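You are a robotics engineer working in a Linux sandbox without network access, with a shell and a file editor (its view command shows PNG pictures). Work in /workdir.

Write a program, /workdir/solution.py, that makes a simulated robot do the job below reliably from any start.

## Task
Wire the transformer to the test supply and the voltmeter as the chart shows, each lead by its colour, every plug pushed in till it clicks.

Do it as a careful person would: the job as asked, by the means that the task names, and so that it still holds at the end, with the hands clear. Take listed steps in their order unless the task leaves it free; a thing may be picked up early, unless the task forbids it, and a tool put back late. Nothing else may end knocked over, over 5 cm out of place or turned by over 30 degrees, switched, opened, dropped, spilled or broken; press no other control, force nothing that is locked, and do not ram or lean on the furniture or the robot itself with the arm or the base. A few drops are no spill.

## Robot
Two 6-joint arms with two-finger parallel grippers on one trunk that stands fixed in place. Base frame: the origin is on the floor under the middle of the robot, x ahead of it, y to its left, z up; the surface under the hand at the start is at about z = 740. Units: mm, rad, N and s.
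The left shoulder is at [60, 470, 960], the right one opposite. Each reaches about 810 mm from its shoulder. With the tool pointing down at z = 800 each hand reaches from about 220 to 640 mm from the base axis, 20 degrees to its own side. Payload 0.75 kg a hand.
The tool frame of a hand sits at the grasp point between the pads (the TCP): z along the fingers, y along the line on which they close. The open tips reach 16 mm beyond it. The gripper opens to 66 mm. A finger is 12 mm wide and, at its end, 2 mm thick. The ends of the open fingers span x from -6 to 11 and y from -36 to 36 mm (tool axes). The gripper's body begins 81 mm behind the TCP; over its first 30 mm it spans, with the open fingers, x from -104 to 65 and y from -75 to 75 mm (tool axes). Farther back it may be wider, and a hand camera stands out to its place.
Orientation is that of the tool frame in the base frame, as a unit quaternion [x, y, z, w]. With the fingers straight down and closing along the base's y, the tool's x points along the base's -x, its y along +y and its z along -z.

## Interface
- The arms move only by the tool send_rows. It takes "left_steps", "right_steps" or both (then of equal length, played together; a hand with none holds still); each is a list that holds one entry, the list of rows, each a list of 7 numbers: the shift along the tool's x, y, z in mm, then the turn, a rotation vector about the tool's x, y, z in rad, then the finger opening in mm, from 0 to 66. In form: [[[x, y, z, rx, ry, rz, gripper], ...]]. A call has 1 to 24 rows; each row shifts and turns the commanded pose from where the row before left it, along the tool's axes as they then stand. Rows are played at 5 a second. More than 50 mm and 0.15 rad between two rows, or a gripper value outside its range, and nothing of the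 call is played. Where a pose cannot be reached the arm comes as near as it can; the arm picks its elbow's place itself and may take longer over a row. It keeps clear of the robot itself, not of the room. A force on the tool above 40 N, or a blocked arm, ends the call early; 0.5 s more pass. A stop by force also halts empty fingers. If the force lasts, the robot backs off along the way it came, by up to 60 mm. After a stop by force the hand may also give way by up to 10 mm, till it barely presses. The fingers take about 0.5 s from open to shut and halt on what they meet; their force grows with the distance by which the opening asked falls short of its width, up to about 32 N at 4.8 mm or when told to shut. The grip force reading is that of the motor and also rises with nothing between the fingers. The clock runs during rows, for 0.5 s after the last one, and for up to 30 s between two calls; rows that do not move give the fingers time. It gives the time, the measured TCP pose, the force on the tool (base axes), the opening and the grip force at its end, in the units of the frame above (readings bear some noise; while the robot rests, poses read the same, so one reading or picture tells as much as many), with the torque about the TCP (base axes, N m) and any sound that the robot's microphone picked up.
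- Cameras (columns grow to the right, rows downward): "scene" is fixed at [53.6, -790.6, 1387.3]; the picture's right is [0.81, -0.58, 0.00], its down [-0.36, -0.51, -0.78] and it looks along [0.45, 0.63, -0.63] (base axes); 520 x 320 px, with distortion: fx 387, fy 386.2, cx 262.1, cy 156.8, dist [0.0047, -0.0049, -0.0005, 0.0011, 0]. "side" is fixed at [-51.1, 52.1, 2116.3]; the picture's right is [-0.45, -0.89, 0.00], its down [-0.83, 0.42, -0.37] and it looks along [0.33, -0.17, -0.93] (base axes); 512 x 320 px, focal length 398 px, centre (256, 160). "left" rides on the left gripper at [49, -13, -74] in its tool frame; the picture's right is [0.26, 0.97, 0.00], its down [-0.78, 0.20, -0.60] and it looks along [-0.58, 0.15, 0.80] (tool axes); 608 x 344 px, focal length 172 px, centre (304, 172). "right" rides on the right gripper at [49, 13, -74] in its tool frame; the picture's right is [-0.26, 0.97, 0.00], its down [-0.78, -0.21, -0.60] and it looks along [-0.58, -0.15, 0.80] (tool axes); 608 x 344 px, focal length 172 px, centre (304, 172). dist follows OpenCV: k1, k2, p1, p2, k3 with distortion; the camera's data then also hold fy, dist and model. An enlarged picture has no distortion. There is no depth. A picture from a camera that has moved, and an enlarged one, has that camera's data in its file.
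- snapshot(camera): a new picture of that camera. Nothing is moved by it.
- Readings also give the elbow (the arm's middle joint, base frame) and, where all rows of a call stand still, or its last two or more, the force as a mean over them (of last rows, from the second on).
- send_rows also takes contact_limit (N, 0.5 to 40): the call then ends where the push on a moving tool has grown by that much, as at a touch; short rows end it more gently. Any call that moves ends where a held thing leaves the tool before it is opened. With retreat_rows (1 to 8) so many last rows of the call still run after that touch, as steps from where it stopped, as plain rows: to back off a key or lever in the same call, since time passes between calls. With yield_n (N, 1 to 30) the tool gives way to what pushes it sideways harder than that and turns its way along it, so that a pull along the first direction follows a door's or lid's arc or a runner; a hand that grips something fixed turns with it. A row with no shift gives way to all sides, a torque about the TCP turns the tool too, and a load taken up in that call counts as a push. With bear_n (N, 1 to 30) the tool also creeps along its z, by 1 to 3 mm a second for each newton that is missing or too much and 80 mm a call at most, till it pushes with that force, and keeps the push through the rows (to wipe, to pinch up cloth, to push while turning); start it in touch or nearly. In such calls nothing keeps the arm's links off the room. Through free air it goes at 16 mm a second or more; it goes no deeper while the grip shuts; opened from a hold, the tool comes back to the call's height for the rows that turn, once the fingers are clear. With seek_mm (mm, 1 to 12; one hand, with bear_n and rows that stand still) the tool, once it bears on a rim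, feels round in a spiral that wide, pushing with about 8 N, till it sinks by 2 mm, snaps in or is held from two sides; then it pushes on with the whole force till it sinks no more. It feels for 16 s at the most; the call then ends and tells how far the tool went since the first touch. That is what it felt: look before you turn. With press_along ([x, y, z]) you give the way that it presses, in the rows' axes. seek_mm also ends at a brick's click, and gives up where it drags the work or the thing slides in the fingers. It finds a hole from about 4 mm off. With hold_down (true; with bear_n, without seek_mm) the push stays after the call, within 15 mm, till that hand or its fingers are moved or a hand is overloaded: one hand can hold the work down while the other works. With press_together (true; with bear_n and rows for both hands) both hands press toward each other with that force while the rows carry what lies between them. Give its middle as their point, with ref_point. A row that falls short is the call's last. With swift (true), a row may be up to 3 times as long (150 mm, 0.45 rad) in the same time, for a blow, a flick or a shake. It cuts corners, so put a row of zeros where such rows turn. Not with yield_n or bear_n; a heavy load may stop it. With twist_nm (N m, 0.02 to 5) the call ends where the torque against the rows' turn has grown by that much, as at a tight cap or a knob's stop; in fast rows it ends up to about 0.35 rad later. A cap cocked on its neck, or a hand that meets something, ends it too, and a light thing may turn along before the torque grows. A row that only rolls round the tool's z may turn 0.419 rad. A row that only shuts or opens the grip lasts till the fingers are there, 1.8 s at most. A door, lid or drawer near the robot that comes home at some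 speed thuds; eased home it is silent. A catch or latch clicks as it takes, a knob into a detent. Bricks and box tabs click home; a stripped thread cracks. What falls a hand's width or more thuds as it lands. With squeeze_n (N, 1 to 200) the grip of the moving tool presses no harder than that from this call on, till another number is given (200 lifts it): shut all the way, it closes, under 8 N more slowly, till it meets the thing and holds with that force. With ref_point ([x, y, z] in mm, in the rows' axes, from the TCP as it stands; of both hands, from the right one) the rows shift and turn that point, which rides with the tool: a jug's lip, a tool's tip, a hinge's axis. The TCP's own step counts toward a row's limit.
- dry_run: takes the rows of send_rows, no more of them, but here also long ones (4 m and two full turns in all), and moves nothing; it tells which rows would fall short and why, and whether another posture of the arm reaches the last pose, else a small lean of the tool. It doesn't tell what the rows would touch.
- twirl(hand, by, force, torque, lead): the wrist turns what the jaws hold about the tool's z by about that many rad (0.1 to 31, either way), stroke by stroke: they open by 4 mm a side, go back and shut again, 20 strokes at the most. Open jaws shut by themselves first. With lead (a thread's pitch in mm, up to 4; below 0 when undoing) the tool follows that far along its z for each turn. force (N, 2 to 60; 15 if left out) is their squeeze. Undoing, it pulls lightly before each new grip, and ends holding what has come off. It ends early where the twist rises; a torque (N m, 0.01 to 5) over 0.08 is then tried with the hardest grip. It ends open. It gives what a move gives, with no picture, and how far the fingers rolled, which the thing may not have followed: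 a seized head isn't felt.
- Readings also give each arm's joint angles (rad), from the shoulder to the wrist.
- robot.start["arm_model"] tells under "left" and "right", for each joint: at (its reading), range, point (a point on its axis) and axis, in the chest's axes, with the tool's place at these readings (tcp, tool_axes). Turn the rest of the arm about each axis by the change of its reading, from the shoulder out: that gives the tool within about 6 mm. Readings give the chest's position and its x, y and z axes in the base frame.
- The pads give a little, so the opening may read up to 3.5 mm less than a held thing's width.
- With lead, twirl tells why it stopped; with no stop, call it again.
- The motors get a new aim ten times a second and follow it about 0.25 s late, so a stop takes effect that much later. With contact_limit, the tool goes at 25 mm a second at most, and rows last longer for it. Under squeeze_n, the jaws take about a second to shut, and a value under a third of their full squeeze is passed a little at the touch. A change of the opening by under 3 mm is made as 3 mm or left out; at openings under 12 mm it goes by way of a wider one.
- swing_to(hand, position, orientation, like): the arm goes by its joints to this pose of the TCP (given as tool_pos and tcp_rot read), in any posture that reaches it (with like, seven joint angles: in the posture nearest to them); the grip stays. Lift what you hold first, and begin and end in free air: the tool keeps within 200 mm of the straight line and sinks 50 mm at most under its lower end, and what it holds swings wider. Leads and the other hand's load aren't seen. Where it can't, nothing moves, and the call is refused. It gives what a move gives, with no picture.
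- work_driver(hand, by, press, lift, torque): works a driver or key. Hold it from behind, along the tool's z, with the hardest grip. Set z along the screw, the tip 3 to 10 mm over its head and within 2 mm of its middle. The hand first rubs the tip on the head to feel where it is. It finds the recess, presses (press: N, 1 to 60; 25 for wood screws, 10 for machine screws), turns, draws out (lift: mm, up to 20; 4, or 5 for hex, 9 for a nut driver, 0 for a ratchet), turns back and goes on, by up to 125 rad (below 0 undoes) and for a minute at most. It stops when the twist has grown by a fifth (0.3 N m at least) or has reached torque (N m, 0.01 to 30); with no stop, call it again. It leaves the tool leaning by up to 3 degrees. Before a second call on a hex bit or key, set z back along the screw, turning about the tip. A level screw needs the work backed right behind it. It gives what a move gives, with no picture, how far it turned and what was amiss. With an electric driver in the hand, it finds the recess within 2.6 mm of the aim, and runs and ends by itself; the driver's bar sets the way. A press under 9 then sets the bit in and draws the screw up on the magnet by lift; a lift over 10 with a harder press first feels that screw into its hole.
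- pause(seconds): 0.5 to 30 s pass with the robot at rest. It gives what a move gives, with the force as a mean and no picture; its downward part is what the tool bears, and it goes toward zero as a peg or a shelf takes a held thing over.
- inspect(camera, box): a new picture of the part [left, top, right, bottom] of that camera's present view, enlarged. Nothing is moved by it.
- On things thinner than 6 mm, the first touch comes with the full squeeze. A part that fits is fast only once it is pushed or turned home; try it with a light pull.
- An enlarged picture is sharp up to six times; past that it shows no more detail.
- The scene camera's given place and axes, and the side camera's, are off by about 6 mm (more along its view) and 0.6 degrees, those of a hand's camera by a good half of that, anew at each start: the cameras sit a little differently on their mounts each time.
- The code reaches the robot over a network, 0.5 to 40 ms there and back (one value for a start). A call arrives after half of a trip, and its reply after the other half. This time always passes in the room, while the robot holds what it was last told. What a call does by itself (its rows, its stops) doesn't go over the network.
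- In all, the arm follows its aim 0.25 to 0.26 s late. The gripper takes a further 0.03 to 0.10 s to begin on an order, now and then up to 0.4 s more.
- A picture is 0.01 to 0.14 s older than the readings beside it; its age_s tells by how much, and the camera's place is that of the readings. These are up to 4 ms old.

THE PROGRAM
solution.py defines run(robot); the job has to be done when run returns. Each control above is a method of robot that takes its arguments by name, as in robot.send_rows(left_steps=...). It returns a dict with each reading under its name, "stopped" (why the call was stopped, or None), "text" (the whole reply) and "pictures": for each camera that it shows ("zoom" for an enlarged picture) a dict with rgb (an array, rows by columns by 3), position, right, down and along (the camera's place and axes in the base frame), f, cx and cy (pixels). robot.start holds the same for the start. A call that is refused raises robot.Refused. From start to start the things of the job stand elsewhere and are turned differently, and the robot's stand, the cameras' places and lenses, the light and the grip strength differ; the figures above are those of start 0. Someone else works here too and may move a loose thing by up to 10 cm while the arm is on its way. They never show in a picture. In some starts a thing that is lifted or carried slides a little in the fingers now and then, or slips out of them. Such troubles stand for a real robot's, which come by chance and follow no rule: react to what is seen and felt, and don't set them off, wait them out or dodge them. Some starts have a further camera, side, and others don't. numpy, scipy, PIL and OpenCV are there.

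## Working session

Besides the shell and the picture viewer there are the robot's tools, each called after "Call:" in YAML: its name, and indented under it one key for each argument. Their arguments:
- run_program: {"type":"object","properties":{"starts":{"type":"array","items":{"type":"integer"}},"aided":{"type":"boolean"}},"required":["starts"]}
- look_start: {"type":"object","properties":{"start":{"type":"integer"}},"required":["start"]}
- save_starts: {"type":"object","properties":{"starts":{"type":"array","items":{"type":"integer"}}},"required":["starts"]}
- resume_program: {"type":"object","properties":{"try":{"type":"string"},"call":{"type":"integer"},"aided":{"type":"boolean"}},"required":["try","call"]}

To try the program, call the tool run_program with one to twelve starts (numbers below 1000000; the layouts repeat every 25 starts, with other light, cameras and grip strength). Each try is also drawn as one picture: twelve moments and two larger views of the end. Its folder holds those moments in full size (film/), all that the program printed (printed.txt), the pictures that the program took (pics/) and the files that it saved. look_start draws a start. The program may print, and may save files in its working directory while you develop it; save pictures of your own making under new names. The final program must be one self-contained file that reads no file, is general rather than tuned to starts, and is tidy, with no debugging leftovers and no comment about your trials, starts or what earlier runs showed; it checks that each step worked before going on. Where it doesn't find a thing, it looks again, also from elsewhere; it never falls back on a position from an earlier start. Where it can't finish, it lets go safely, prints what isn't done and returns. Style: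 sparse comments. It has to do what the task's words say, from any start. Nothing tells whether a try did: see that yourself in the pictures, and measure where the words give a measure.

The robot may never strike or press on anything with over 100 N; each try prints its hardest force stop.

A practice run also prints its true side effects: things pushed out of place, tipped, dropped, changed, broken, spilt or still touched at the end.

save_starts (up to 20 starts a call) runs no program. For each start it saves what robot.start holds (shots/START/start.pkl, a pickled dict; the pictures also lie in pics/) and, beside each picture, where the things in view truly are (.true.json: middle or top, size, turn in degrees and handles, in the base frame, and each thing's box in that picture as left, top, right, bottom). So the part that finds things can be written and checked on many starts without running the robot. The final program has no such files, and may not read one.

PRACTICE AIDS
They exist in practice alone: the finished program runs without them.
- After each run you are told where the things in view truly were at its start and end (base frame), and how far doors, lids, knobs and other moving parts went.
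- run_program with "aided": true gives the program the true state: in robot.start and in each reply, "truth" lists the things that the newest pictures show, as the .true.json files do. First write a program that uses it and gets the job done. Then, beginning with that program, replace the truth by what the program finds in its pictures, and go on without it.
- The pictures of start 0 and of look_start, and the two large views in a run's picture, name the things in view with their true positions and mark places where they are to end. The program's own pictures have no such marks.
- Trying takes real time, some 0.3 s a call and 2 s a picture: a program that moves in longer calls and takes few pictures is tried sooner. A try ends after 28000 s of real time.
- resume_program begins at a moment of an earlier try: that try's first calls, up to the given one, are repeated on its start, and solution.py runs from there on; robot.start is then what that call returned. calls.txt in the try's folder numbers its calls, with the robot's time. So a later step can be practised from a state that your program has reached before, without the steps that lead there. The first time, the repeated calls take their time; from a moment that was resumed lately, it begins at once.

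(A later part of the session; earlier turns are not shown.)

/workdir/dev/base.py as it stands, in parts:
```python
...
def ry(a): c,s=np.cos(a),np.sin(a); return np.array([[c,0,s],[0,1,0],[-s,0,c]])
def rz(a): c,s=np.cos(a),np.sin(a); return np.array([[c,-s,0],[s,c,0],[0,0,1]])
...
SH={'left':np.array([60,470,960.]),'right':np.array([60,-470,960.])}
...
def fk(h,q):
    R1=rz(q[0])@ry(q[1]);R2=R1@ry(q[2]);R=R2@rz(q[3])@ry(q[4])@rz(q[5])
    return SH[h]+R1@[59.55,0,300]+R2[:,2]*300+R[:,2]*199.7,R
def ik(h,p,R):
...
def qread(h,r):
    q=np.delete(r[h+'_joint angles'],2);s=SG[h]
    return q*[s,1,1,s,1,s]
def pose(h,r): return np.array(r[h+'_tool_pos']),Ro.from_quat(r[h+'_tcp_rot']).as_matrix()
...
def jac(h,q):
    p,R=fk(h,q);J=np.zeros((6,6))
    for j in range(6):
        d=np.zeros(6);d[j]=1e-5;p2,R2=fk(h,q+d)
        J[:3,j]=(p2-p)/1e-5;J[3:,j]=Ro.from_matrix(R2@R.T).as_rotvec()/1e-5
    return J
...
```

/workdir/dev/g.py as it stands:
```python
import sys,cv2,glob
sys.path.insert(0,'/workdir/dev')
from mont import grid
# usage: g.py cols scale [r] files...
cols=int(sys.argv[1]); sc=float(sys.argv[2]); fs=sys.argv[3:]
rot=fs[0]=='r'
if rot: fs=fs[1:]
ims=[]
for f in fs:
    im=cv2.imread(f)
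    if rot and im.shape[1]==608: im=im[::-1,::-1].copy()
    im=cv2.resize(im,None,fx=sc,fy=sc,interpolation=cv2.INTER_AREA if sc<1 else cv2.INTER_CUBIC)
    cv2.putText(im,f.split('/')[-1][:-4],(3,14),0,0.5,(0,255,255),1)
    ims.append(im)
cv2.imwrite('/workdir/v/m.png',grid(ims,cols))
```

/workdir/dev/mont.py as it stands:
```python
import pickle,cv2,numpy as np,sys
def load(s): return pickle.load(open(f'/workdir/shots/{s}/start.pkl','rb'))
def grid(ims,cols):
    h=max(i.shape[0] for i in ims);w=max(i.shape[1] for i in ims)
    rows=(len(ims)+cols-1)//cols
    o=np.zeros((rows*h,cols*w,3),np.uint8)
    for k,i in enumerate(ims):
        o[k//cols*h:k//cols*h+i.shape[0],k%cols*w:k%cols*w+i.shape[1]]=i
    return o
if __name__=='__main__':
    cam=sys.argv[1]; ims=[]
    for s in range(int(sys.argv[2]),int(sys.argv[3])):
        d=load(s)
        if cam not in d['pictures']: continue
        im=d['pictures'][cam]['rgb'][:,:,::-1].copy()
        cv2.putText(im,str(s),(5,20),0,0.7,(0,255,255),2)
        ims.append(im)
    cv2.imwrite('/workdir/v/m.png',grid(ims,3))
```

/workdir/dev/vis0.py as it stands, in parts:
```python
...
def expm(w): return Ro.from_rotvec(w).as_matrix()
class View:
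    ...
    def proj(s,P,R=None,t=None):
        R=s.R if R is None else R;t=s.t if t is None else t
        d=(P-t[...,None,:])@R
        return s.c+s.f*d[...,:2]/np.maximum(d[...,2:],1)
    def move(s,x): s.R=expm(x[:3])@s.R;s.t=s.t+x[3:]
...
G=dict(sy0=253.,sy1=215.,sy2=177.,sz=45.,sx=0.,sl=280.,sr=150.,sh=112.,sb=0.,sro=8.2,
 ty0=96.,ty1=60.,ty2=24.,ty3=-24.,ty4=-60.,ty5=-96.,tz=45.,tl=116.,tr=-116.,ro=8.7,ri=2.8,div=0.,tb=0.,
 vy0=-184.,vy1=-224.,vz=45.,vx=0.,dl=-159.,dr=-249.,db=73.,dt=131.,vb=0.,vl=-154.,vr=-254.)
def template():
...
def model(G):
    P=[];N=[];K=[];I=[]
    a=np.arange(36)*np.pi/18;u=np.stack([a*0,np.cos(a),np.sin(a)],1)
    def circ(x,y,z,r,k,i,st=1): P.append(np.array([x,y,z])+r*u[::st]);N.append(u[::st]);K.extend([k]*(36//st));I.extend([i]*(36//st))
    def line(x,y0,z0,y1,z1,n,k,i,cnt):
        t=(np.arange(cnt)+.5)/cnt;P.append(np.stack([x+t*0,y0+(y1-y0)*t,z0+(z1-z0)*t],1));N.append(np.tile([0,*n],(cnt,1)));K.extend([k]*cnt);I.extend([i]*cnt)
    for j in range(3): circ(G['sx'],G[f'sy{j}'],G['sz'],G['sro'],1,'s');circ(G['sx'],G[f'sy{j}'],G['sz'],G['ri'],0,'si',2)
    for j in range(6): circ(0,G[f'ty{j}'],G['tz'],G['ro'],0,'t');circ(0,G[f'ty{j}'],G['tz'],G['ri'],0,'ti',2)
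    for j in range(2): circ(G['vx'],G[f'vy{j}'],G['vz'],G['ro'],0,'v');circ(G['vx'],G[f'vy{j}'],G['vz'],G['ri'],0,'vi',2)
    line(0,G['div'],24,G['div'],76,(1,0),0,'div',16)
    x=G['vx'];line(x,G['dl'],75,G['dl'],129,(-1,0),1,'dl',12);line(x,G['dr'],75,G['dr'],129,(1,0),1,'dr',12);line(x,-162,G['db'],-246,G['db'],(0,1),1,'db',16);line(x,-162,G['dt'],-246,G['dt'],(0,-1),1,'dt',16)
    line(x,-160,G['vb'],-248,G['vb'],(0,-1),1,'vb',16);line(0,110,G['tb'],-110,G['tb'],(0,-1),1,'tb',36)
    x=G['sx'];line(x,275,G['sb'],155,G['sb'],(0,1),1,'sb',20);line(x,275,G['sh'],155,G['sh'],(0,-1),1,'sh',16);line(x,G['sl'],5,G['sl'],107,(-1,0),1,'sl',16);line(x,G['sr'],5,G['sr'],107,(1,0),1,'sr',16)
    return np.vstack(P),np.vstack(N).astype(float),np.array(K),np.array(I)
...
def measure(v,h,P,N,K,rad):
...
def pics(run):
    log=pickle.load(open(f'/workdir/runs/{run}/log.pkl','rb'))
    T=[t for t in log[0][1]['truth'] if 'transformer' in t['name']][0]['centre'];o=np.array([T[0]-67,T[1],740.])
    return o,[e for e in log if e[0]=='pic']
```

View /workdir/v/m.png

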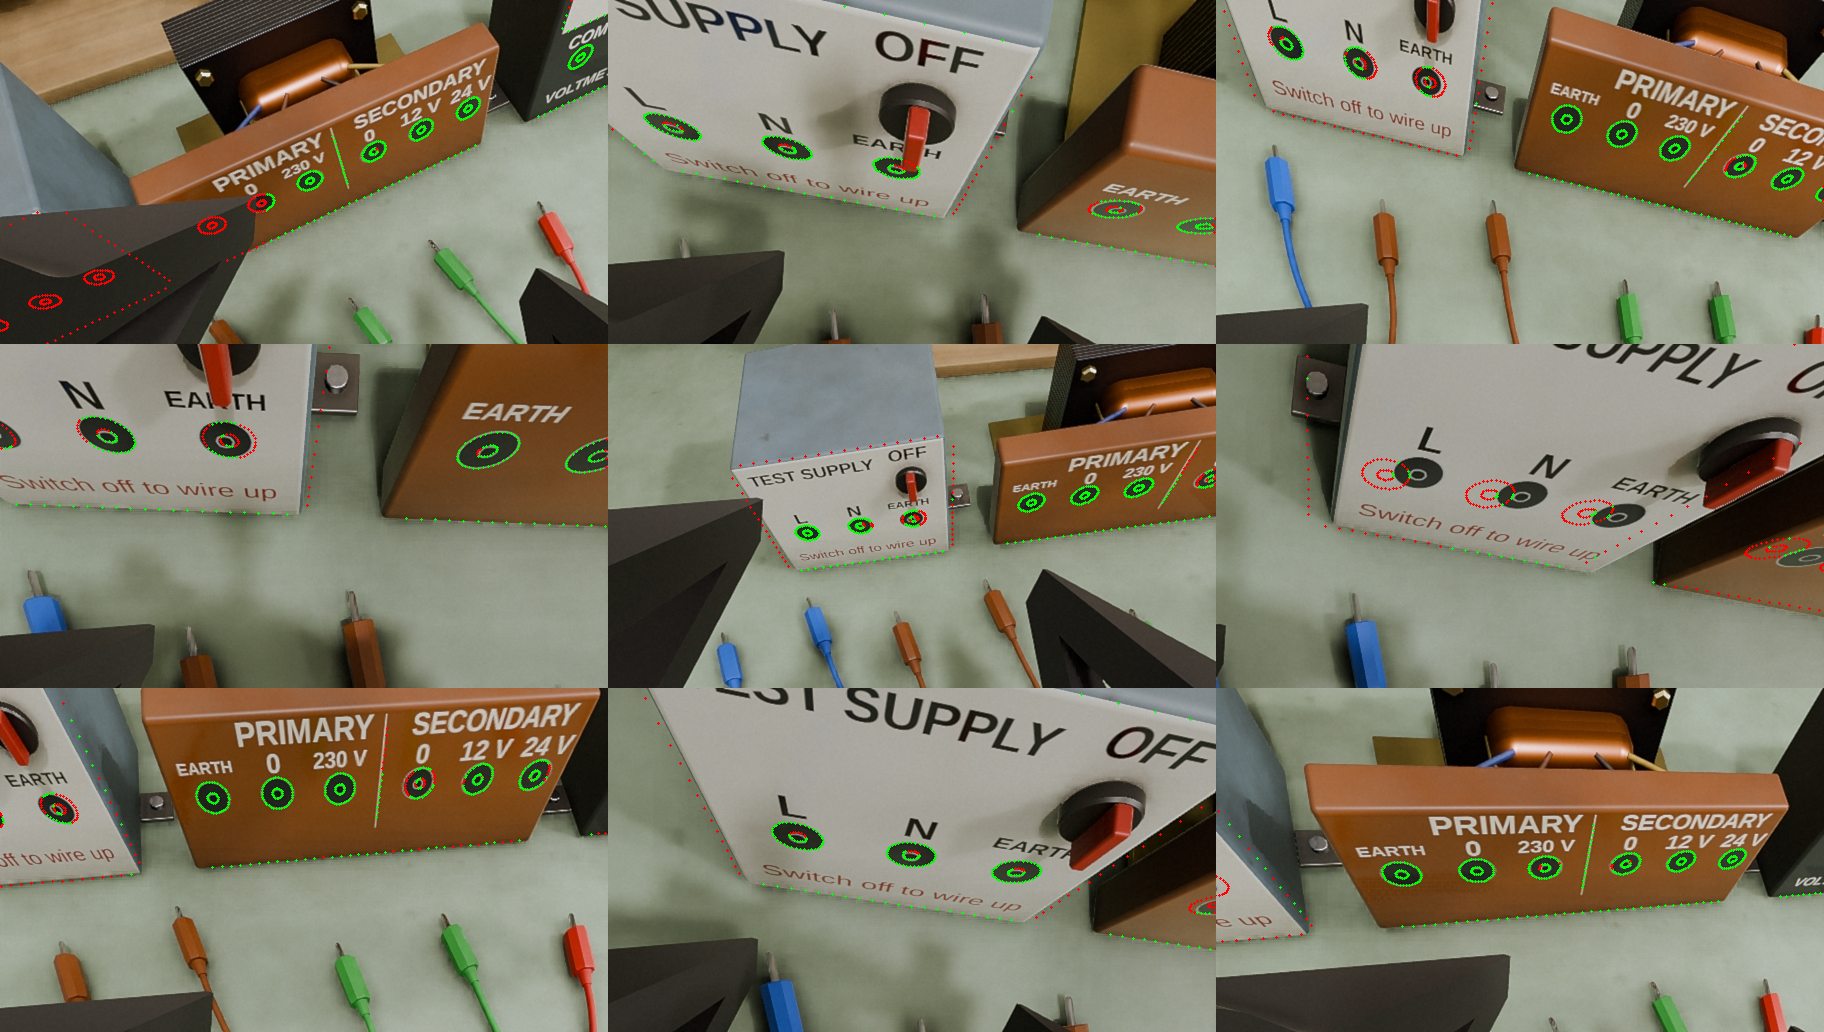

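```bash
cd /workdir/dev; python3 - <<'E'
import re
s=open('vis0.py').read()
s=s.replace("vl=-154.,vr=-254.)","vl=-154.,vr=-254.,six=0.,tix=0.,vix=0.,sri=2.8,vro=8.7,vri=2.8,sex=0.,tex=0.,vex=0.)")
s=s.replace("circ(G['sx'],G[f'sy{j}'],G['sz'],G['ri'],0,'si',2)","circ(G['sx']+G['six'],G[f'sy{j}'],G['sz'],G['sri'],0,'si',2)")
s=s.replace("circ(0,G[f'ty{j}'],G['tz'],G['ri'],0,'ti',2)","circ(G['tix'],G[f'ty{j}'],G['tz'],G['ri'],0,'ti',2)")
s=s.replace("G['vz'],G['ro'],0,'v');circ(G['vx'],G[f'vy{j}'],G['vz'],G['ri'],0,'vi',2)","G['vz'],G['vro'],0,'v');circ(G['vx']+G['vix'],G[f'vy{j}'],G['vz'],G['vri'],0,'vi',2)")
s=s.replace("line(x,-160,G['vb']","line(x+G['vex'],-160,G['vb']").replace("line(0,110,G['tb']","line(G['tex'],110,G['tb']").replace("x=G['sx'];line","x=G['sx']+G['sex'];line")
open('vis0.py','w').write(s)
E
cat > a4.py <<'E'
from vis0 import *
import os
if os.path.exists('G.pkl'): G.update(pickle.load(open('G.pkl','rb')))
F=[f for f in pickle.load(open('fits.pkl','rb')) if f['zoom'] and f['frac']>.55]
cache={}
V=[]
for f in F:
    if f['run'] not in cache: cache={f['run']:pics(f['run'])[1]}
    e=[e for e in cache[f['run']] if e[2] is not None and np.allclose(e[3]['position']-f['o'],f['t0']) and e[3]['f']==f['f']][0]
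    v=View(e[3],f['o']);v.R,v.t=f['R'],f['t'];v.h=f['h'];del v.rgb;V.append(v)
keys=[k for k in G if k not in('tl','tr','vl','vr','ty0','ty5','tz')]
sg=np.array([.06]*3+[20]*3)
for it,rad in enumerate([10,10,8,8,6,6,4,4,3,3,2,2,2]):
    P,N,K,I=model(G);wt=np.where(np.isin(I,['vb','tb','sb','sh','sl','sr']),.1,1)
    dP=np.array([model({**G,k:G[k]+.01})[0]-P for k in keys])
    A=np.eye(len(keys))*1.;b=np.zeros(len(keys));st=[];res={}
    for v in V:
        ok,m,n,d=measure(v,v.h,P,N,K,rad);uv=v.proj(P);r=((m-uv)*n).sum(1)
        E=np.eye(6)*np.array([1e-4]*3+[1e-2]*3)
        J=(((v.proj(P,expm(E[:,:3])@v.R,v.t+E[:,3:])-uv)*n).sum(-1)/E.sum(1)[:,None]).T
        Q=(((v.proj(P+dP)-uv)*n).sum(-1)/.01).T
        w=ok*wt/(1+(r/(rad*.35))**2)**2*4
        Hi=np.linalg.inv(J.T@(J*w[:,None])+np.diag(sg**-2.));B=J.T@(Q*w[:,None]);g=J.T@(w*r)
        A+=Q.T@(Q*w[:,None])-B.T@Hi@B;b+=Q.T@(w*r)-B.T@Hi@g;st.append((Hi,B,g))
        for i in set(I): res.setdefault(i,[]).extend(r[ok&(I==i)])
    d=np.linalg.solve(A,b)
    for k,x in zip(keys,d): G[k]+=x
    for v,(Hi,B,g) in zip(V,st): v.move(Hi@(g-B@d))
sd=np.sqrt(np.diag(np.linalg.inv(A)))
print(len(V),' '.join(f'{k}={G[k]:.2f}({s:.2f})' for k,s in zip(keys,sd)))
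print({str(i):(len(r),round(float(np.median(np.abs(r))*1.48),2)) for i,r in res.items()})
pickle.dump(G,open('G.pkl','wb'))
E
python3 a4.py; python3 a3.py 007_start13 007_start2 007_start6 007_start22; python3 a4.py
```

```text
58 sy0=258.24(0.15) sy1=219.94(0.11) sy2=181.62(0.07) sz=45.15(0.06) sx=-0.04(0.04) sl=283.96(0.20) sr=155.83(0.06) sh=112.53(0.13) sb=-1.44(0.16) sro=8.23(0.01) ty1=59.51(0.02) ty2=23.16(0.02) ty3=-23.29(0.02) ty4=-59.64(0.02) ro=8.90(0.00) ri=2.56(0.01) div=-0.10(0.03) tb=-2.28(0.17) vy0=-183.94(0.08) vy1=-224.41(0.13) vz=44.95(0.08) vx=0.04(0.06) dl=-159.40(0.05) dr=-248.96(0.16) db=72.97(0.07) dt=132.56(0.15) vb=-1.93(0.32) six=-0.47(0.01) tix=-0.32(0.01) vix=-0.42(0.01) sri=2.58(0.01) vro=8.67(0.01) vri=2.57(0.01) sex=0.35(0.06) tex=0.79(0.09) vex=0.67(0.17)
{'ti': (3273, 0.13), 'dt': (44, 0.05), 'sl': (147, 0.32), 'dr': (51, 0.08), 'v': (970, 0.07), 'div': (482, 0.05), 's': (2132, 0.15), 'vi': (476, 0.13), 'sh': (117, 0.22), 'dl': (86, 0.08), 'db': (184, 0.09), 't': (6558, 0.09), 'tb': (1391, 0.25), 'sb': (479, 0.28), 'si': (1082, 0.14), 'sr': (381, 0.3), 'vb': (312, 0.11)}
007_start13 [1.   0.98 1.   1.   1.   1.   1.   1.   1.   0.39 1.   1.   1.   1.   0.99 1.   1.   1.   1.   1.   1.   1.   1.   1.   1.   1.   1.   1.   1.   0.17 1.  ]
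007_start2 [0.59 1.   1.   0.35 1.   1.   1.   1.   1.   1.   1.   1.   1.   1.   0.99 1.   1.   1.   1.   1.   1.   1.   1.   1.   1.   0.54 0.91 1.   0.99 1.   1.   0.15]
007_start6 [1.   1.   1.   1.   1.   1.   1.   1.   1.   1.   1.   1.   1.   1.   0.99 1.   1.   1.   1.   1.   1.   1.   1.   1.   0.99 0.45 0.29 1.   1.   0.22 1.   1.  ]
007_start22 [0.91 1.   0.91 1.   1.   1.   0.98 1.   1.   1.   1.   0.99 0.98 1.   1.   1.   1.   0.26 1.   0.26 1.   0.99 1.   1.   1.   0.35 1.   1.   1.   0.38 1.   1.  ]
115 sy0=258.24(0.12) sy1=219.94(0.08) sy2=181.63(0.05) sz=45.14(0.05) sx=-0.04(0.04) sl=283.97(0.15) sr=155.81(0.05) sh=112.51(0.10) sb=-1.46(0.13) sro=8.22(0.01) ty1=59.51(0.01) ty2=23.15(0.02) ty3=-23.30(0.02) ty4=-59.65(0.01) ro=8.90(0.00) ri=2.56(0.00) div=-0.10(0.02) tb=-2.37(0.13) vy0=-183.92(0.05) vy1=-224.37(0.07) vz=44.96(0.04) vx=0.03(0.03) dl=-159.43(0.03) dr=-248.89(0.09) db=72.98(0.04) dt=132.28(0.06) vb=-1.87(0.19) six=-0.47(0.01) tix=-0.32(0.00) vix=-0.42(0.01) sri=2.58(0.01) vro=8.66(0.01) vri=2.57(0.01) sex=0.36(0.05) tex=0.85(0.07) vex=0.64(0.10)
{'dr': (175, 0.07), 'v': (2833, 0.06), 't': (13120, 0.1), 'db': (531, 0.06), 'dt': (178, 0.05), 'tb': (2764, 0.21), 'vb': (833, 0.13), 'sh': (190, 0.27), 'dl': (308, 0.07), 'sl': (273, 0.31), 'sb': (816, 0.33), 'vi': (1398, 0.13), 's': (3586, 0.15), 'sr': (632, 0.33), 'div': (962, 0.07), 'si': (1836, 0.14), 'ti': (6564, 0.14)}
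```

```bash
cd /workdir/dev; python3 - <<'E'
import pickle
G=pickle.load(open('G.pkl','rb'))
k=0.99
for a in G:
    if a in('sz','tz','vz','sh','sb','tb','vb','db','dt'): G[a]=(G[a]-45)*k+46
    elif a[1]=='y' or a in('sl','sr','div','dl','dr'): G[a]=(G[a]+.07)*k
    elif a not in('tl','tr','vl','vr'): G[a]*=k
print({a:round(float(b),2) for a,b in G.items()})
pickle.dump(G,open('G.pkl','wb'))
E
python3 a3.py 007_start13 007_start2 007_start6 007_start22 >/dev/null
cat > a5.py <<'E'
from vis0 import *;from plot import plot;from mont import grid
F=[f for f in pickle.load(open('fits.pkl','rb')) if f['zoom'] and f['frac']>.9 and f['ok'].sum()>120]
for run in sorted({f['run'] for f in F}):
  for h in SH:
    L=[f for f in F if f['run']==run and f['h']==h]
    D=[]
    for f in L:
        p,R=pose(h,f['r']);dR=f['R']@f['R0'].T
        pt=f['t']+f['o']+dR@(p-f['t0']-f['o']);Rt=dR@R
        D.append(np.r_[pt-p,np.degrees(Ro.from_matrix(dR).as_rotvec()),np.degrees(ik(h,pt,Rt)-ik(h,p,R)),np.sqrt(np.diag(np.linalg.inv(f['H'])))[[1,3]]*[57,1]])
    D=np.array(D);print(run,h,len(D),'\n mean',D.mean(0),'\n std ',D.std(0))
    if run=='007_start2' and h=='left':
        for f,d in zip(L,D): print(qread(h,f['r']),d)
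E
python3 a5.py
```

```text
{'sy0': 255.72, 'sy1': 217.81, 'sy2': 179.88, 'sz': 46.14, 'sx': -0.04, 'sl': 281.2, 'sr': 154.32, 'sh': 112.84, 'sb': 0.0, 'sro': 8.14, 'ty0': 95.11, 'ty1': 58.98, 'ty2': 22.99, 'ty3': -23.0, 'ty4': -58.98, 'ty5': -94.97, 'tz': 46.0, 'tl': 116.0, 'tr': -116.0, 'ro': 8.82, 'ri': 2.53, 'div': -0.03, 'tb': -0.9, 'vy0': -182.01, 'vy1': -222.06, 'vz': 45.96, 'vx': 0.03, 'dl': -157.76, 'dr': -246.33, 'db': 73.7, 'dt': 132.41, 'vb': -0.4, 'vl': -154.0, 'vr': -254.0, 'six': -0.46, 'tix': -0.31, 'vix': -0.42, 'sri': 2.55, 'vro': 8.58, 'vri': 2.54, 'sex': 0.35, 'tex': 0.84, 'vex': 0.63}
007_start13 left 16 
 mean [-2.26 -0.11  2.03  2.4  -0.78 -3.38 -0.29 -0.57  0.84  0.87 -0.37  3.32  0.09  0.32] 
 std  [1.09 0.74 0.82 0.22 0.66 0.49 0.09 0.21 0.4  0.22 0.13 0.43 0.02 0.14]
007_start13 right 12 
 mean [-3.64 16.65 -3.76 -0.29 -1.76  3.06  1.98  1.53 -0.68 -4.38 -0.68  2.91  0.08  0.26] 
 std  [1.52 1.55 1.63 0.49 0.38 0.4  0.31 0.17 0.37 1.16 0.21 1.25 0.03 0.16]
007_start2 left 15 
 mean [ 5.48  5.97 -1.19  0.79  0.6  -0.37  1.09 -0.06  0.11 -1.01 -0.29  2.36  0.08  0.28] 
 std  [0.37 0.6  0.52 0.14 0.25 0.13 0.17 0.34 0.55 0.41 0.23 0.54 0.02 0.13]
[-0.9   0.24  1.93  1.01  0.49  1.63] [ 5.19  5.66 -1.29  0.85  0.3  -0.22  1.11  0.1  -0.16 -1.37 -0.29  2.69  0.08  0.35]
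[-0.94  0.74  1.36  0.61  0.79  1.76] [ 5.29  5.98 -1.47  0.64  0.49 -0.52  0.95  0.06  0.01 -0.72 -0.13  2.06  0.07  0.16]
[-0.88  0.13  2.24  1.35  0.37  1.5 ] [ 5.64  4.99 -1.11  0.77  0.38 -0.2   1.38  0.19 -0.38 -1.98 -0.7   3.47  0.07  0.34]
[-0.96  0.75  1.32  0.6   0.83  1.86] [ 5.34  5.38 -1.34  0.67  0.49 -0.51  0.9   0.13 -0.15 -0.7   0.01  2.03  0.07  0.15]
[-1.1   0.76  1.18  0.76  1.14  1.37] [ 5.49  7.19 -1.06  0.81  0.88 -0.44  1.03 -0.41  0.69 -0.62 -0.43  1.85  0.09  0.29]
[-0.94  0.59  1.65  0.85  0.8   1.7 ] [ 5.04  5.75 -1.29  0.76  0.67 -0.38  1.02  0.1  -0.13 -0.69 -0.18  2.15  0.08  0.19]
[-0.94  0.01  2.05  0.74  0.65  1.98] [ 5.39  5.14 -2.18  0.73  0.48 -0.39  1.39  0.23 -0.12 -1.31 -0.47  2.75  0.08  0.46]
[-1.06  1.    0.85  0.59  0.91  1.73] [ 6.1   5.21 -0.87  0.78  0.43 -0.51  0.86  0.03 -0.13 -0.88  0.11  2.08  0.07  0.15]
[-0.9   0.53  1.76  0.8   0.65  1.59] [ 5.17  6.18 -1.46  0.71  0.6  -0.4   1.12  0.14 -0.16 -0.98 -0.14  2.47  0.07  0.16]
[-1.23  0.62  1.19  0.87  1.24  1.61] [ 6.46  6.4  -0.51  0.94  0.83 -0.37  1.07 -0.49  0.6  -0.72 -0.45  1.89  0.09  0.4 ]
[-0.86  0.47  1.8   0.65  0.37  1.67] [ 5.21  6.17 -1.81  0.65  0.23 -0.39  1.09  0.15 -0.06 -1.69 -0.13  3.05  0.07  0.19]
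[-1.06  0.27  1.91  1.11  1.01  1.18] [ 5.65  6.82 -0.64  1.17  1.14 -0.04  1.37 -0.15 -0.15 -1.   -0.39  2.73  0.12  0.58]
[-0.91  0.51  1.83  0.91  0.53  1.51] [ 5.15  6.04 -1.28  0.72  0.5  -0.36  1.12  0.09 -0.13 -1.27 -0.23  2.71  0.07  0.18]
[-1.37  1.    0.82  0.82  1.52  1.27] [ 5.65  6.44  0.02  1.    0.99 -0.35  0.85 -1.1   1.89 -0.51 -0.72  1.22  0.13  0.4 ]
[-0.96  0.64  1.51  0.67  0.81  1.69] [ 5.47  6.22 -1.51  0.66  0.64 -0.5   1.07  0.06 -0.   -0.78 -0.18  2.23  0.07  0.16]
007_start2 right 14 
 mean [  2.25 -11.4   -4.16  -1.78   3.14  -1.03  -1.66   0.2   -0.86   5.34   1.46  -6.09   0.08   0.35] 
 std  [2.51 2.39 2.01 0.76 1.07 0.9  0.14 0.16 0.32 1.06 0.39 1.04 0.03 0.17]
007_start22 left 13 
 mean [-2.57 -8.73 -2.31 -1.1  -2.88 -0.4  -1.63  1.14  0.23  5.56 -0.33 -6.24  0.08  0.29] 
 std  [2.99 1.53 1.99 0.95 1.28 0.76 0.15 0.2  0.17 0.78 0.27 0.73 0.03 0.16]
007_start22 right 12 
 mean [  7.7  -13.99  -6.56  -0.55   1.39  -3.4   -1.86   0.28   0.4    1.83   0.73   0.11   0.09   0.41] 
 std  [3.19 0.99 1.63 0.19 0.49 0.25 0.19 0.34 0.7  0.69 0.36 0.73 0.05 0.31]
007_start6 left 16 
 mean [ 0.48 -0.91 -8.93  1.97 -0.81 -2.05 -0.33  1.26  0.38  3.   -0.5  -0.53  0.08  0.28] 
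 std  [1.22 1.31 0.59 0.11 0.47 0.29 0.17 0.34 0.49 1.34 0.36 1.32 0.02 0.13]
007_start6 right 13 
 mean [ 5.16  6.52  4.76 -2.5  -3.17  0.4   1.03  1.98 -2.74 -3.56  3.21  0.63  0.07  0.27] 
 std  [1.01 2.49 1.87 0.93 0.79 0.72 0.24 0.3  0.57 0.28 0.3  0.31 0.03 0.16]
```

```bash
cd /workdir/dev; cat > a6.py <<'E'
from vis0 import *;from plot import plot;from mont import grid
from scipy.optimize import least_squares
F=[f for f in pickle.load(open('fits.pkl','rb')) if f['zoom'] and f['frac']>.9 and f['ok'].sum()>120]
arms=sorted({(f['run'],f['h']) for f in F})
# nominal mount
M={}
for h in SH:
    L=[f for f in F if f['h']==h]
    T=np.array([pose(h,f['r'])[1].T@(f['t0']+f['o']-pose(h,f['r'])[0]) for f in L]);Rm=Ro.from_matrix([pose(h,f['r'])[1].T@f['R0'] for f in L]).mean()
    M[h]=(T.mean(0),Rm.as_matrix());print(h,T.mean(0),T.std(0),Rm.as_matrix().round(4).tolist())
cmds={}
for run in {a[0] for a in arms}:
    log=pickle.load(open(f'/workdir/runs/{run}/log.pkl','rb'));prev={}
    for e in log:
        if e[0]=='go': cmds[run,e[1],e[5]['time']]=(qread(e[1],e[5]),prev.get(e[1]),ik(e[1],e[2],e[3]));prev[e[1]]=qread(e[1],e[5])
def lever(h,q):
    R1=rz(q[0])@ry(q[1]);R2=R1@ry(q[2]);R3=R2@rz(q[3]);R=R3@ry(q[4])
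    e=R1@[59.55,0,300];w=e+R2[:,2]*300;c=w+R[:,2]*110
    g=np.array([0,0,-1.]);m=lambda o,ax,pts:sum(k*np.cross(p-o,g)@ax for k,p in pts)/100
    return np.array([0,m(0,R1[:,1],[(.8,e*.7),(.85,(e+w)/2+R2[:,2]*30),(1.1,c)]),m(e,R1[:,1],[(.85,(e+w)/2+R2[:,2]*30),(1.1,c)]),m(w,R2[:,2],[(1.1,c)]),m(w,R3[:,1],[(1.1,c)]),0])
for f in F:
    h=f['h'];R=f['R0']@M[h][1].T;p=f['t0']+f['o']-R@M[h][0]
    f['q2']=ik(h,p,R);f['q']=qread(h,f['r']);f['q3']=ik(h,*pose(h,f['r']));f['lev']=lever(h,f['q']);c=cmds[f['run'],h,f['r']['time']];f['dir']=np.sign(c[0]-c[1]);f['e']=c[2]-c[0]
print(np.std([f['q2']-f['q'] for f in F],0)*1000)
def raw(x,f,qk):
    h=f['h'];a=x[20+12*arms.index((f['run'],h)):][:12]
    p,R=fk(h,f[qk]+(a[:6]+x[:6]*f['lev']+x[6:12]*f['dir'])/57.3)
    t=p+R@(M[h][0]+a[6:9]);Rc=R@expm(a[9:12]/57.3)@M[h][1]
    return np.r_[Ro.from_matrix(f['R']@Rc.T).as_rotvec(),f['t']*(1+x[12]/100)+f['o']+x[13:16]-t]
for qk in('q','q2'):
    def res(x):
        o=[raw(x,f,qk)/[.002,.002,.002,.4,.4,.4] for f in F]
        return np.concatenate(o+[x[:20]/3,x[20:]/np.tile([3]*6+[3]*3+[.35]*3,len(arms))])
    x=least_squares(res,np.zeros(20+12*len(arms)),loss='soft_l1',max_nfev=8).x
    R=np.array([raw(x,f,qk) for f in F])*[57.3,57.3,57.3,1,1,1]
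    print(qk,'compl',x[:6],'backl',x[6:12],'scale',x[12],x[13:16],'\n res',R.std(0))
for i,a in enumerate(arms): print(a,x[20+12*i:][:12])
ims=[]
D=np.array([np.linalg.lstsq(jac(f['h'],f['q'])*[[.01]]*1*np.array([[1],[1],[1],[200],[200],[200]]),np.r_[r[3:],r[:3]/57.3*200]*.01,rcond=None)[0]*57.3 for f,r in zip(F,R)])
print(D.std(0))
E
time python3 a6.py
```

```text
left [ 48.94 -12.65 -74.2 ] [0.33 0.35 0.24] [[0.2567, -0.7757, -0.5766], [0.9665, 0.2061, 0.1531], [0.0001, -0.5966, 0.8026]]
right [ 48.88  12.88 -73.78] [0.39 0.24 0.3 ] [[-0.2552, -0.7759, -0.5769], [0.9669, -0.2047, -0.1524], [0.0001, -0.5967, 0.8024]]
[0.98 1.41 2.48 2.   1.45 2.02]
q compl [ 0.    0.04  0.   -0.37  0.    0.  ] backl [-0.04 -0.07 -0.02  0.26  0.02 -0.1 ] scale 0.051108501879333385 [-0.06  0.05  0.01] 
 res [1.31 1.86 1.45 3.64 6.61 2.03]
q2 compl [ 0.    0.03  0.01 -0.51 -0.    0.  ] backl [-0.04 -0.05  0.03  0.27  0.01 -0.08] scale 0.1247272664401095 [-0.13  0.06  0.02] 
 res [1.2  1.77 1.22 2.83 5.4  1.48]
('007_start13', 'left') [-0.46 -0.35 -0.15  0.42 -0.02  0.4   0.03  0.02 -0.06  0.03  0.07  0.38]
('007_start13', 'right') [ 0.79  0.22  0.04 -0.22 -0.21 -0.17 -0.07 -0.06  0.01  0.09  0.18 -0.13]
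('007_start2', 'left') [ 0.61 -0.2   0.07  0.11  0.17  0.23  0.09 -0.06  0.01  0.02 -0.25  0.26]
('007_start2', 'right') [-0.78  0.15  0.24  0.11  0.31 -0.04  0.05  0.06  0.03 -0.22 -0.21 -0.08]
('007_start22', 'left') [-0.59  0.   -0.18  0.04 -0.22 -0.11 -0.07  0.05 -0.   -0.12  0.21 -0.14]
('007_start22', 'right') [-0.77  0.3   0.34  0.35  0.11  0.22  0.01  0.05  0.07 -0.06 -0.2   0.17]
('007_start6', 'left') [-0.35  0.6   0.1   0.36 -0.13  0.42 -0.01  0.06  0.09  0.04  0.21  0.36]
('007_start6', 'right') [ 0.25 -0.35 -0.41 -0.4   0.08 -0.19  0.05 -0.06 -0.04 -0.17  0.21 -0.13]
[1.08 0.78 1.27 3.12 1.24 3.65]
real	0m14.545s
user	0m15.738s
sys	0m0.146s
```

```bash
cd /workdir/dev; sed -i "s/,loss='soft_l1',max_nfev=8)/,method='lm')/" a6.py; time python3 a6.py
```

```text
left [ 48.94 -12.65 -74.2 ] [0.33 0.35 0.24] [[0.2567, -0.7757, -0.5766], [0.9665, 0.2061, 0.1531], [0.0001, -0.5966, 0.8026]]
right [ 48.88  12.88 -73.78] [0.39 0.24 0.3 ] [[-0.2552, -0.7759, -0.5769], [0.9669, -0.2047, -0.1524], [0.0001, -0.5967, 0.8024]]
[0.98 1.41 2.48 2.   1.45 2.02]
q compl [ 0.    0.   -0.05  0.06  0.09  0.  ] backl [-0.03 -0.01 -0.   -0.01  0.01 -0.02] scale 0.04005193583237058 [-3.77 -2.28  1.32] 
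 res [0.09 0.14 0.08 0.6  0.57 0.69]
q2 compl [ 0.   -0.   -0.04  0.06  0.06  0.  ] backl [-0.02 -0.02 -0.01 -0.01 -0.   -0.02] scale 0.008646921202563884 [-3.77 -2.46  1.35] 
 res [0.08 0.14 0.07 0.55 0.55 0.65]
('007_start13', 'left') [-0.77 -0.15  0.51  1.41  0.03  2.63 -0.01 -0.47 -2.02 -0.04 -0.41  0.04]
('007_start13', 'right') [ 1.53  0.3   0.24 -3.19 -0.77  1.21 -4.94 -2.69  0.43 -0.09  0.21  0.03]
('007_start2', 'left') [ 0.11 -0.29  0.7  -0.52  0.09  1.13  3.52 -0.61  1.33  0.12 -0.1   0.01]
('007_start2', 'right') [-1.37 -0.37  0.28  3.97  1.89 -4.56 -0.36 -0.39 -0.57  0.56 -0.54 -0.06]
('007_start22', 'left') [-1.74  0.74 -0.    4.61 -0.05 -5.02 -4.26  1.06 -0.09  0.2   0.1  -0.07]
('007_start22', 'right') [-1.01 -0.09  0.27  2.2   2.02  0.18 -0.82  3.94  3.5   0.36 -0.09 -0.05]
('007_start6', 'left') [-0.41  0.15  0.37  0.81  0.39  1.85 -5.58  3.39  4.06 -0.03  0.46  0.  ]
('007_start6', 'right') [ 0.9   0.79 -0.63 -3.58  2.35  0.95 -0.43 -3.09 -2.22 -0.24  0.36  0.05]
[0.11 0.1  0.26 0.37 0.17 0.42]
real	0m15.315s
user	0m15.355s
sys	0m0.126s
```

```bash
cd /workdir/dev; python3 - <<'E'
s=open('a6.py').read()
s=s.replace("x[20+12*arms.index((f['run'],h)):][:12]","x[20+18*arms.index((f['run'],h)):][:18]").replace("t=p+R@(M[h][0]+a[6:9])","t=p+R@(M[h][0]+a[6:9])+a[12:15]+(p-SH[h])*a[15]/100+R[:,2]*a[16]")
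s=s.replace("[3]*6+[3]*3+[.35]*3","[2,1,1,4,2,4]+[3]*3+[.35]*3+[4,4,4,.5,2,1]").replace("20+12*len","20+18*len").replace("x[20+12*i:][:12]","x[20+18*i:][:17]").replace("('q','q2')","('q2',)")
open('a6.py','w').write(s)
E
time python3 a6.py; cd ../runs; python3 ../dev/g.py 4 0.75 $(for r in 007_start13 007_start2 007_start22 007_start6; do ls $r/pics/*zoom.png | sed -n '18p;20p;39p;41p'; done)
```

```text
left [ 48.94 -12.65 -74.2 ] [0.33 0.35 0.24] [[0.2567, -0.7757, -0.5766], [0.9665, 0.2061, 0.1531], [0.0001, -0.5966, 0.8026]]
right [ 48.88  12.88 -73.78] [0.39 0.24 0.3 ] [[-0.2552, -0.7759, -0.5769], [0.9669, -0.2047, -0.1524], [0.0001, -0.5967, 0.8024]]
[0.98 1.41 2.48 2.   1.45 2.02]
q2 compl [ 0.    0.   -0.04 -0.05  0.06  0.  ] backl [-0.02 -0.01 -0.01 -0.02 -0.   -0.02] scale 0.08598003960634056 [-2.44 -2.31  1.11] 
 res [0.07 0.12 0.06 0.3  0.31 0.49]
('007_start13', 'left') [-0.59 -0.03  0.19  1.32 -0.02  2.9   0.46  0.01 -0.55 -0.   -0.48  0.02 -1.66  1.17  0.17 -0.02 -0.25]
('007_start13', 'right') [ 0.99 -0.01 -0.11 -3.18 -0.52  0.56 -3.08  0.24  3.89  0.13 -0.2  -0.01 -7.47  4.89 -1.52 -0.06  1.73]
('007_start2', 'left') [ 0.09 -0.23  0.67 -0.57  0.    1.09  2.78 -0.67  1.37  0.18 -0.08  0.01  1.37  0.73  1.55  0.04  0.61]
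('007_start2', 'right') [-1.11 -0.41  0.42  4.01  1.83 -4.36 -1.49 -2.87 -1.6   0.4  -0.51 -0.    4.16 -4.33  0.13  0.2  -0.71]
('007_start22', 'left') [-1.62  0.69 -0.05  4.54 -0.02 -4.89 -3.21  0.43  0.79  0.15  0.06 -0.03 -0.95 -1.21 -0.43 -0.12  0.35]
('007_start22', 'right') [-0.62  0.24  0.06  2.34  1.91  0.49 -1.91  2.59  1.8   0.11  0.02 -0.03  5.04 -3.62  1.82 -0.08  0.8 ]
('007_start6', 'left') [-0.32  0.2   0.17  0.77  0.33  2.   -4.1   3.78  3.19  0.05  0.37 -0.02 -0.81  0.61 -1.15 -0.14  1.42]
('007_start6', 'right') [ 0.9   0.33 -0.03 -3.59  2.59  1.14 -0.97  0.42 -3.25  0.06  0.34  0.    4.64  5.86 -2.56  0.03 -1.45]
[0.08 0.07 0.18 0.25 0.15 0.28]
real	0m11.649s
user	0m11.703s
sys	0m0.134s
```

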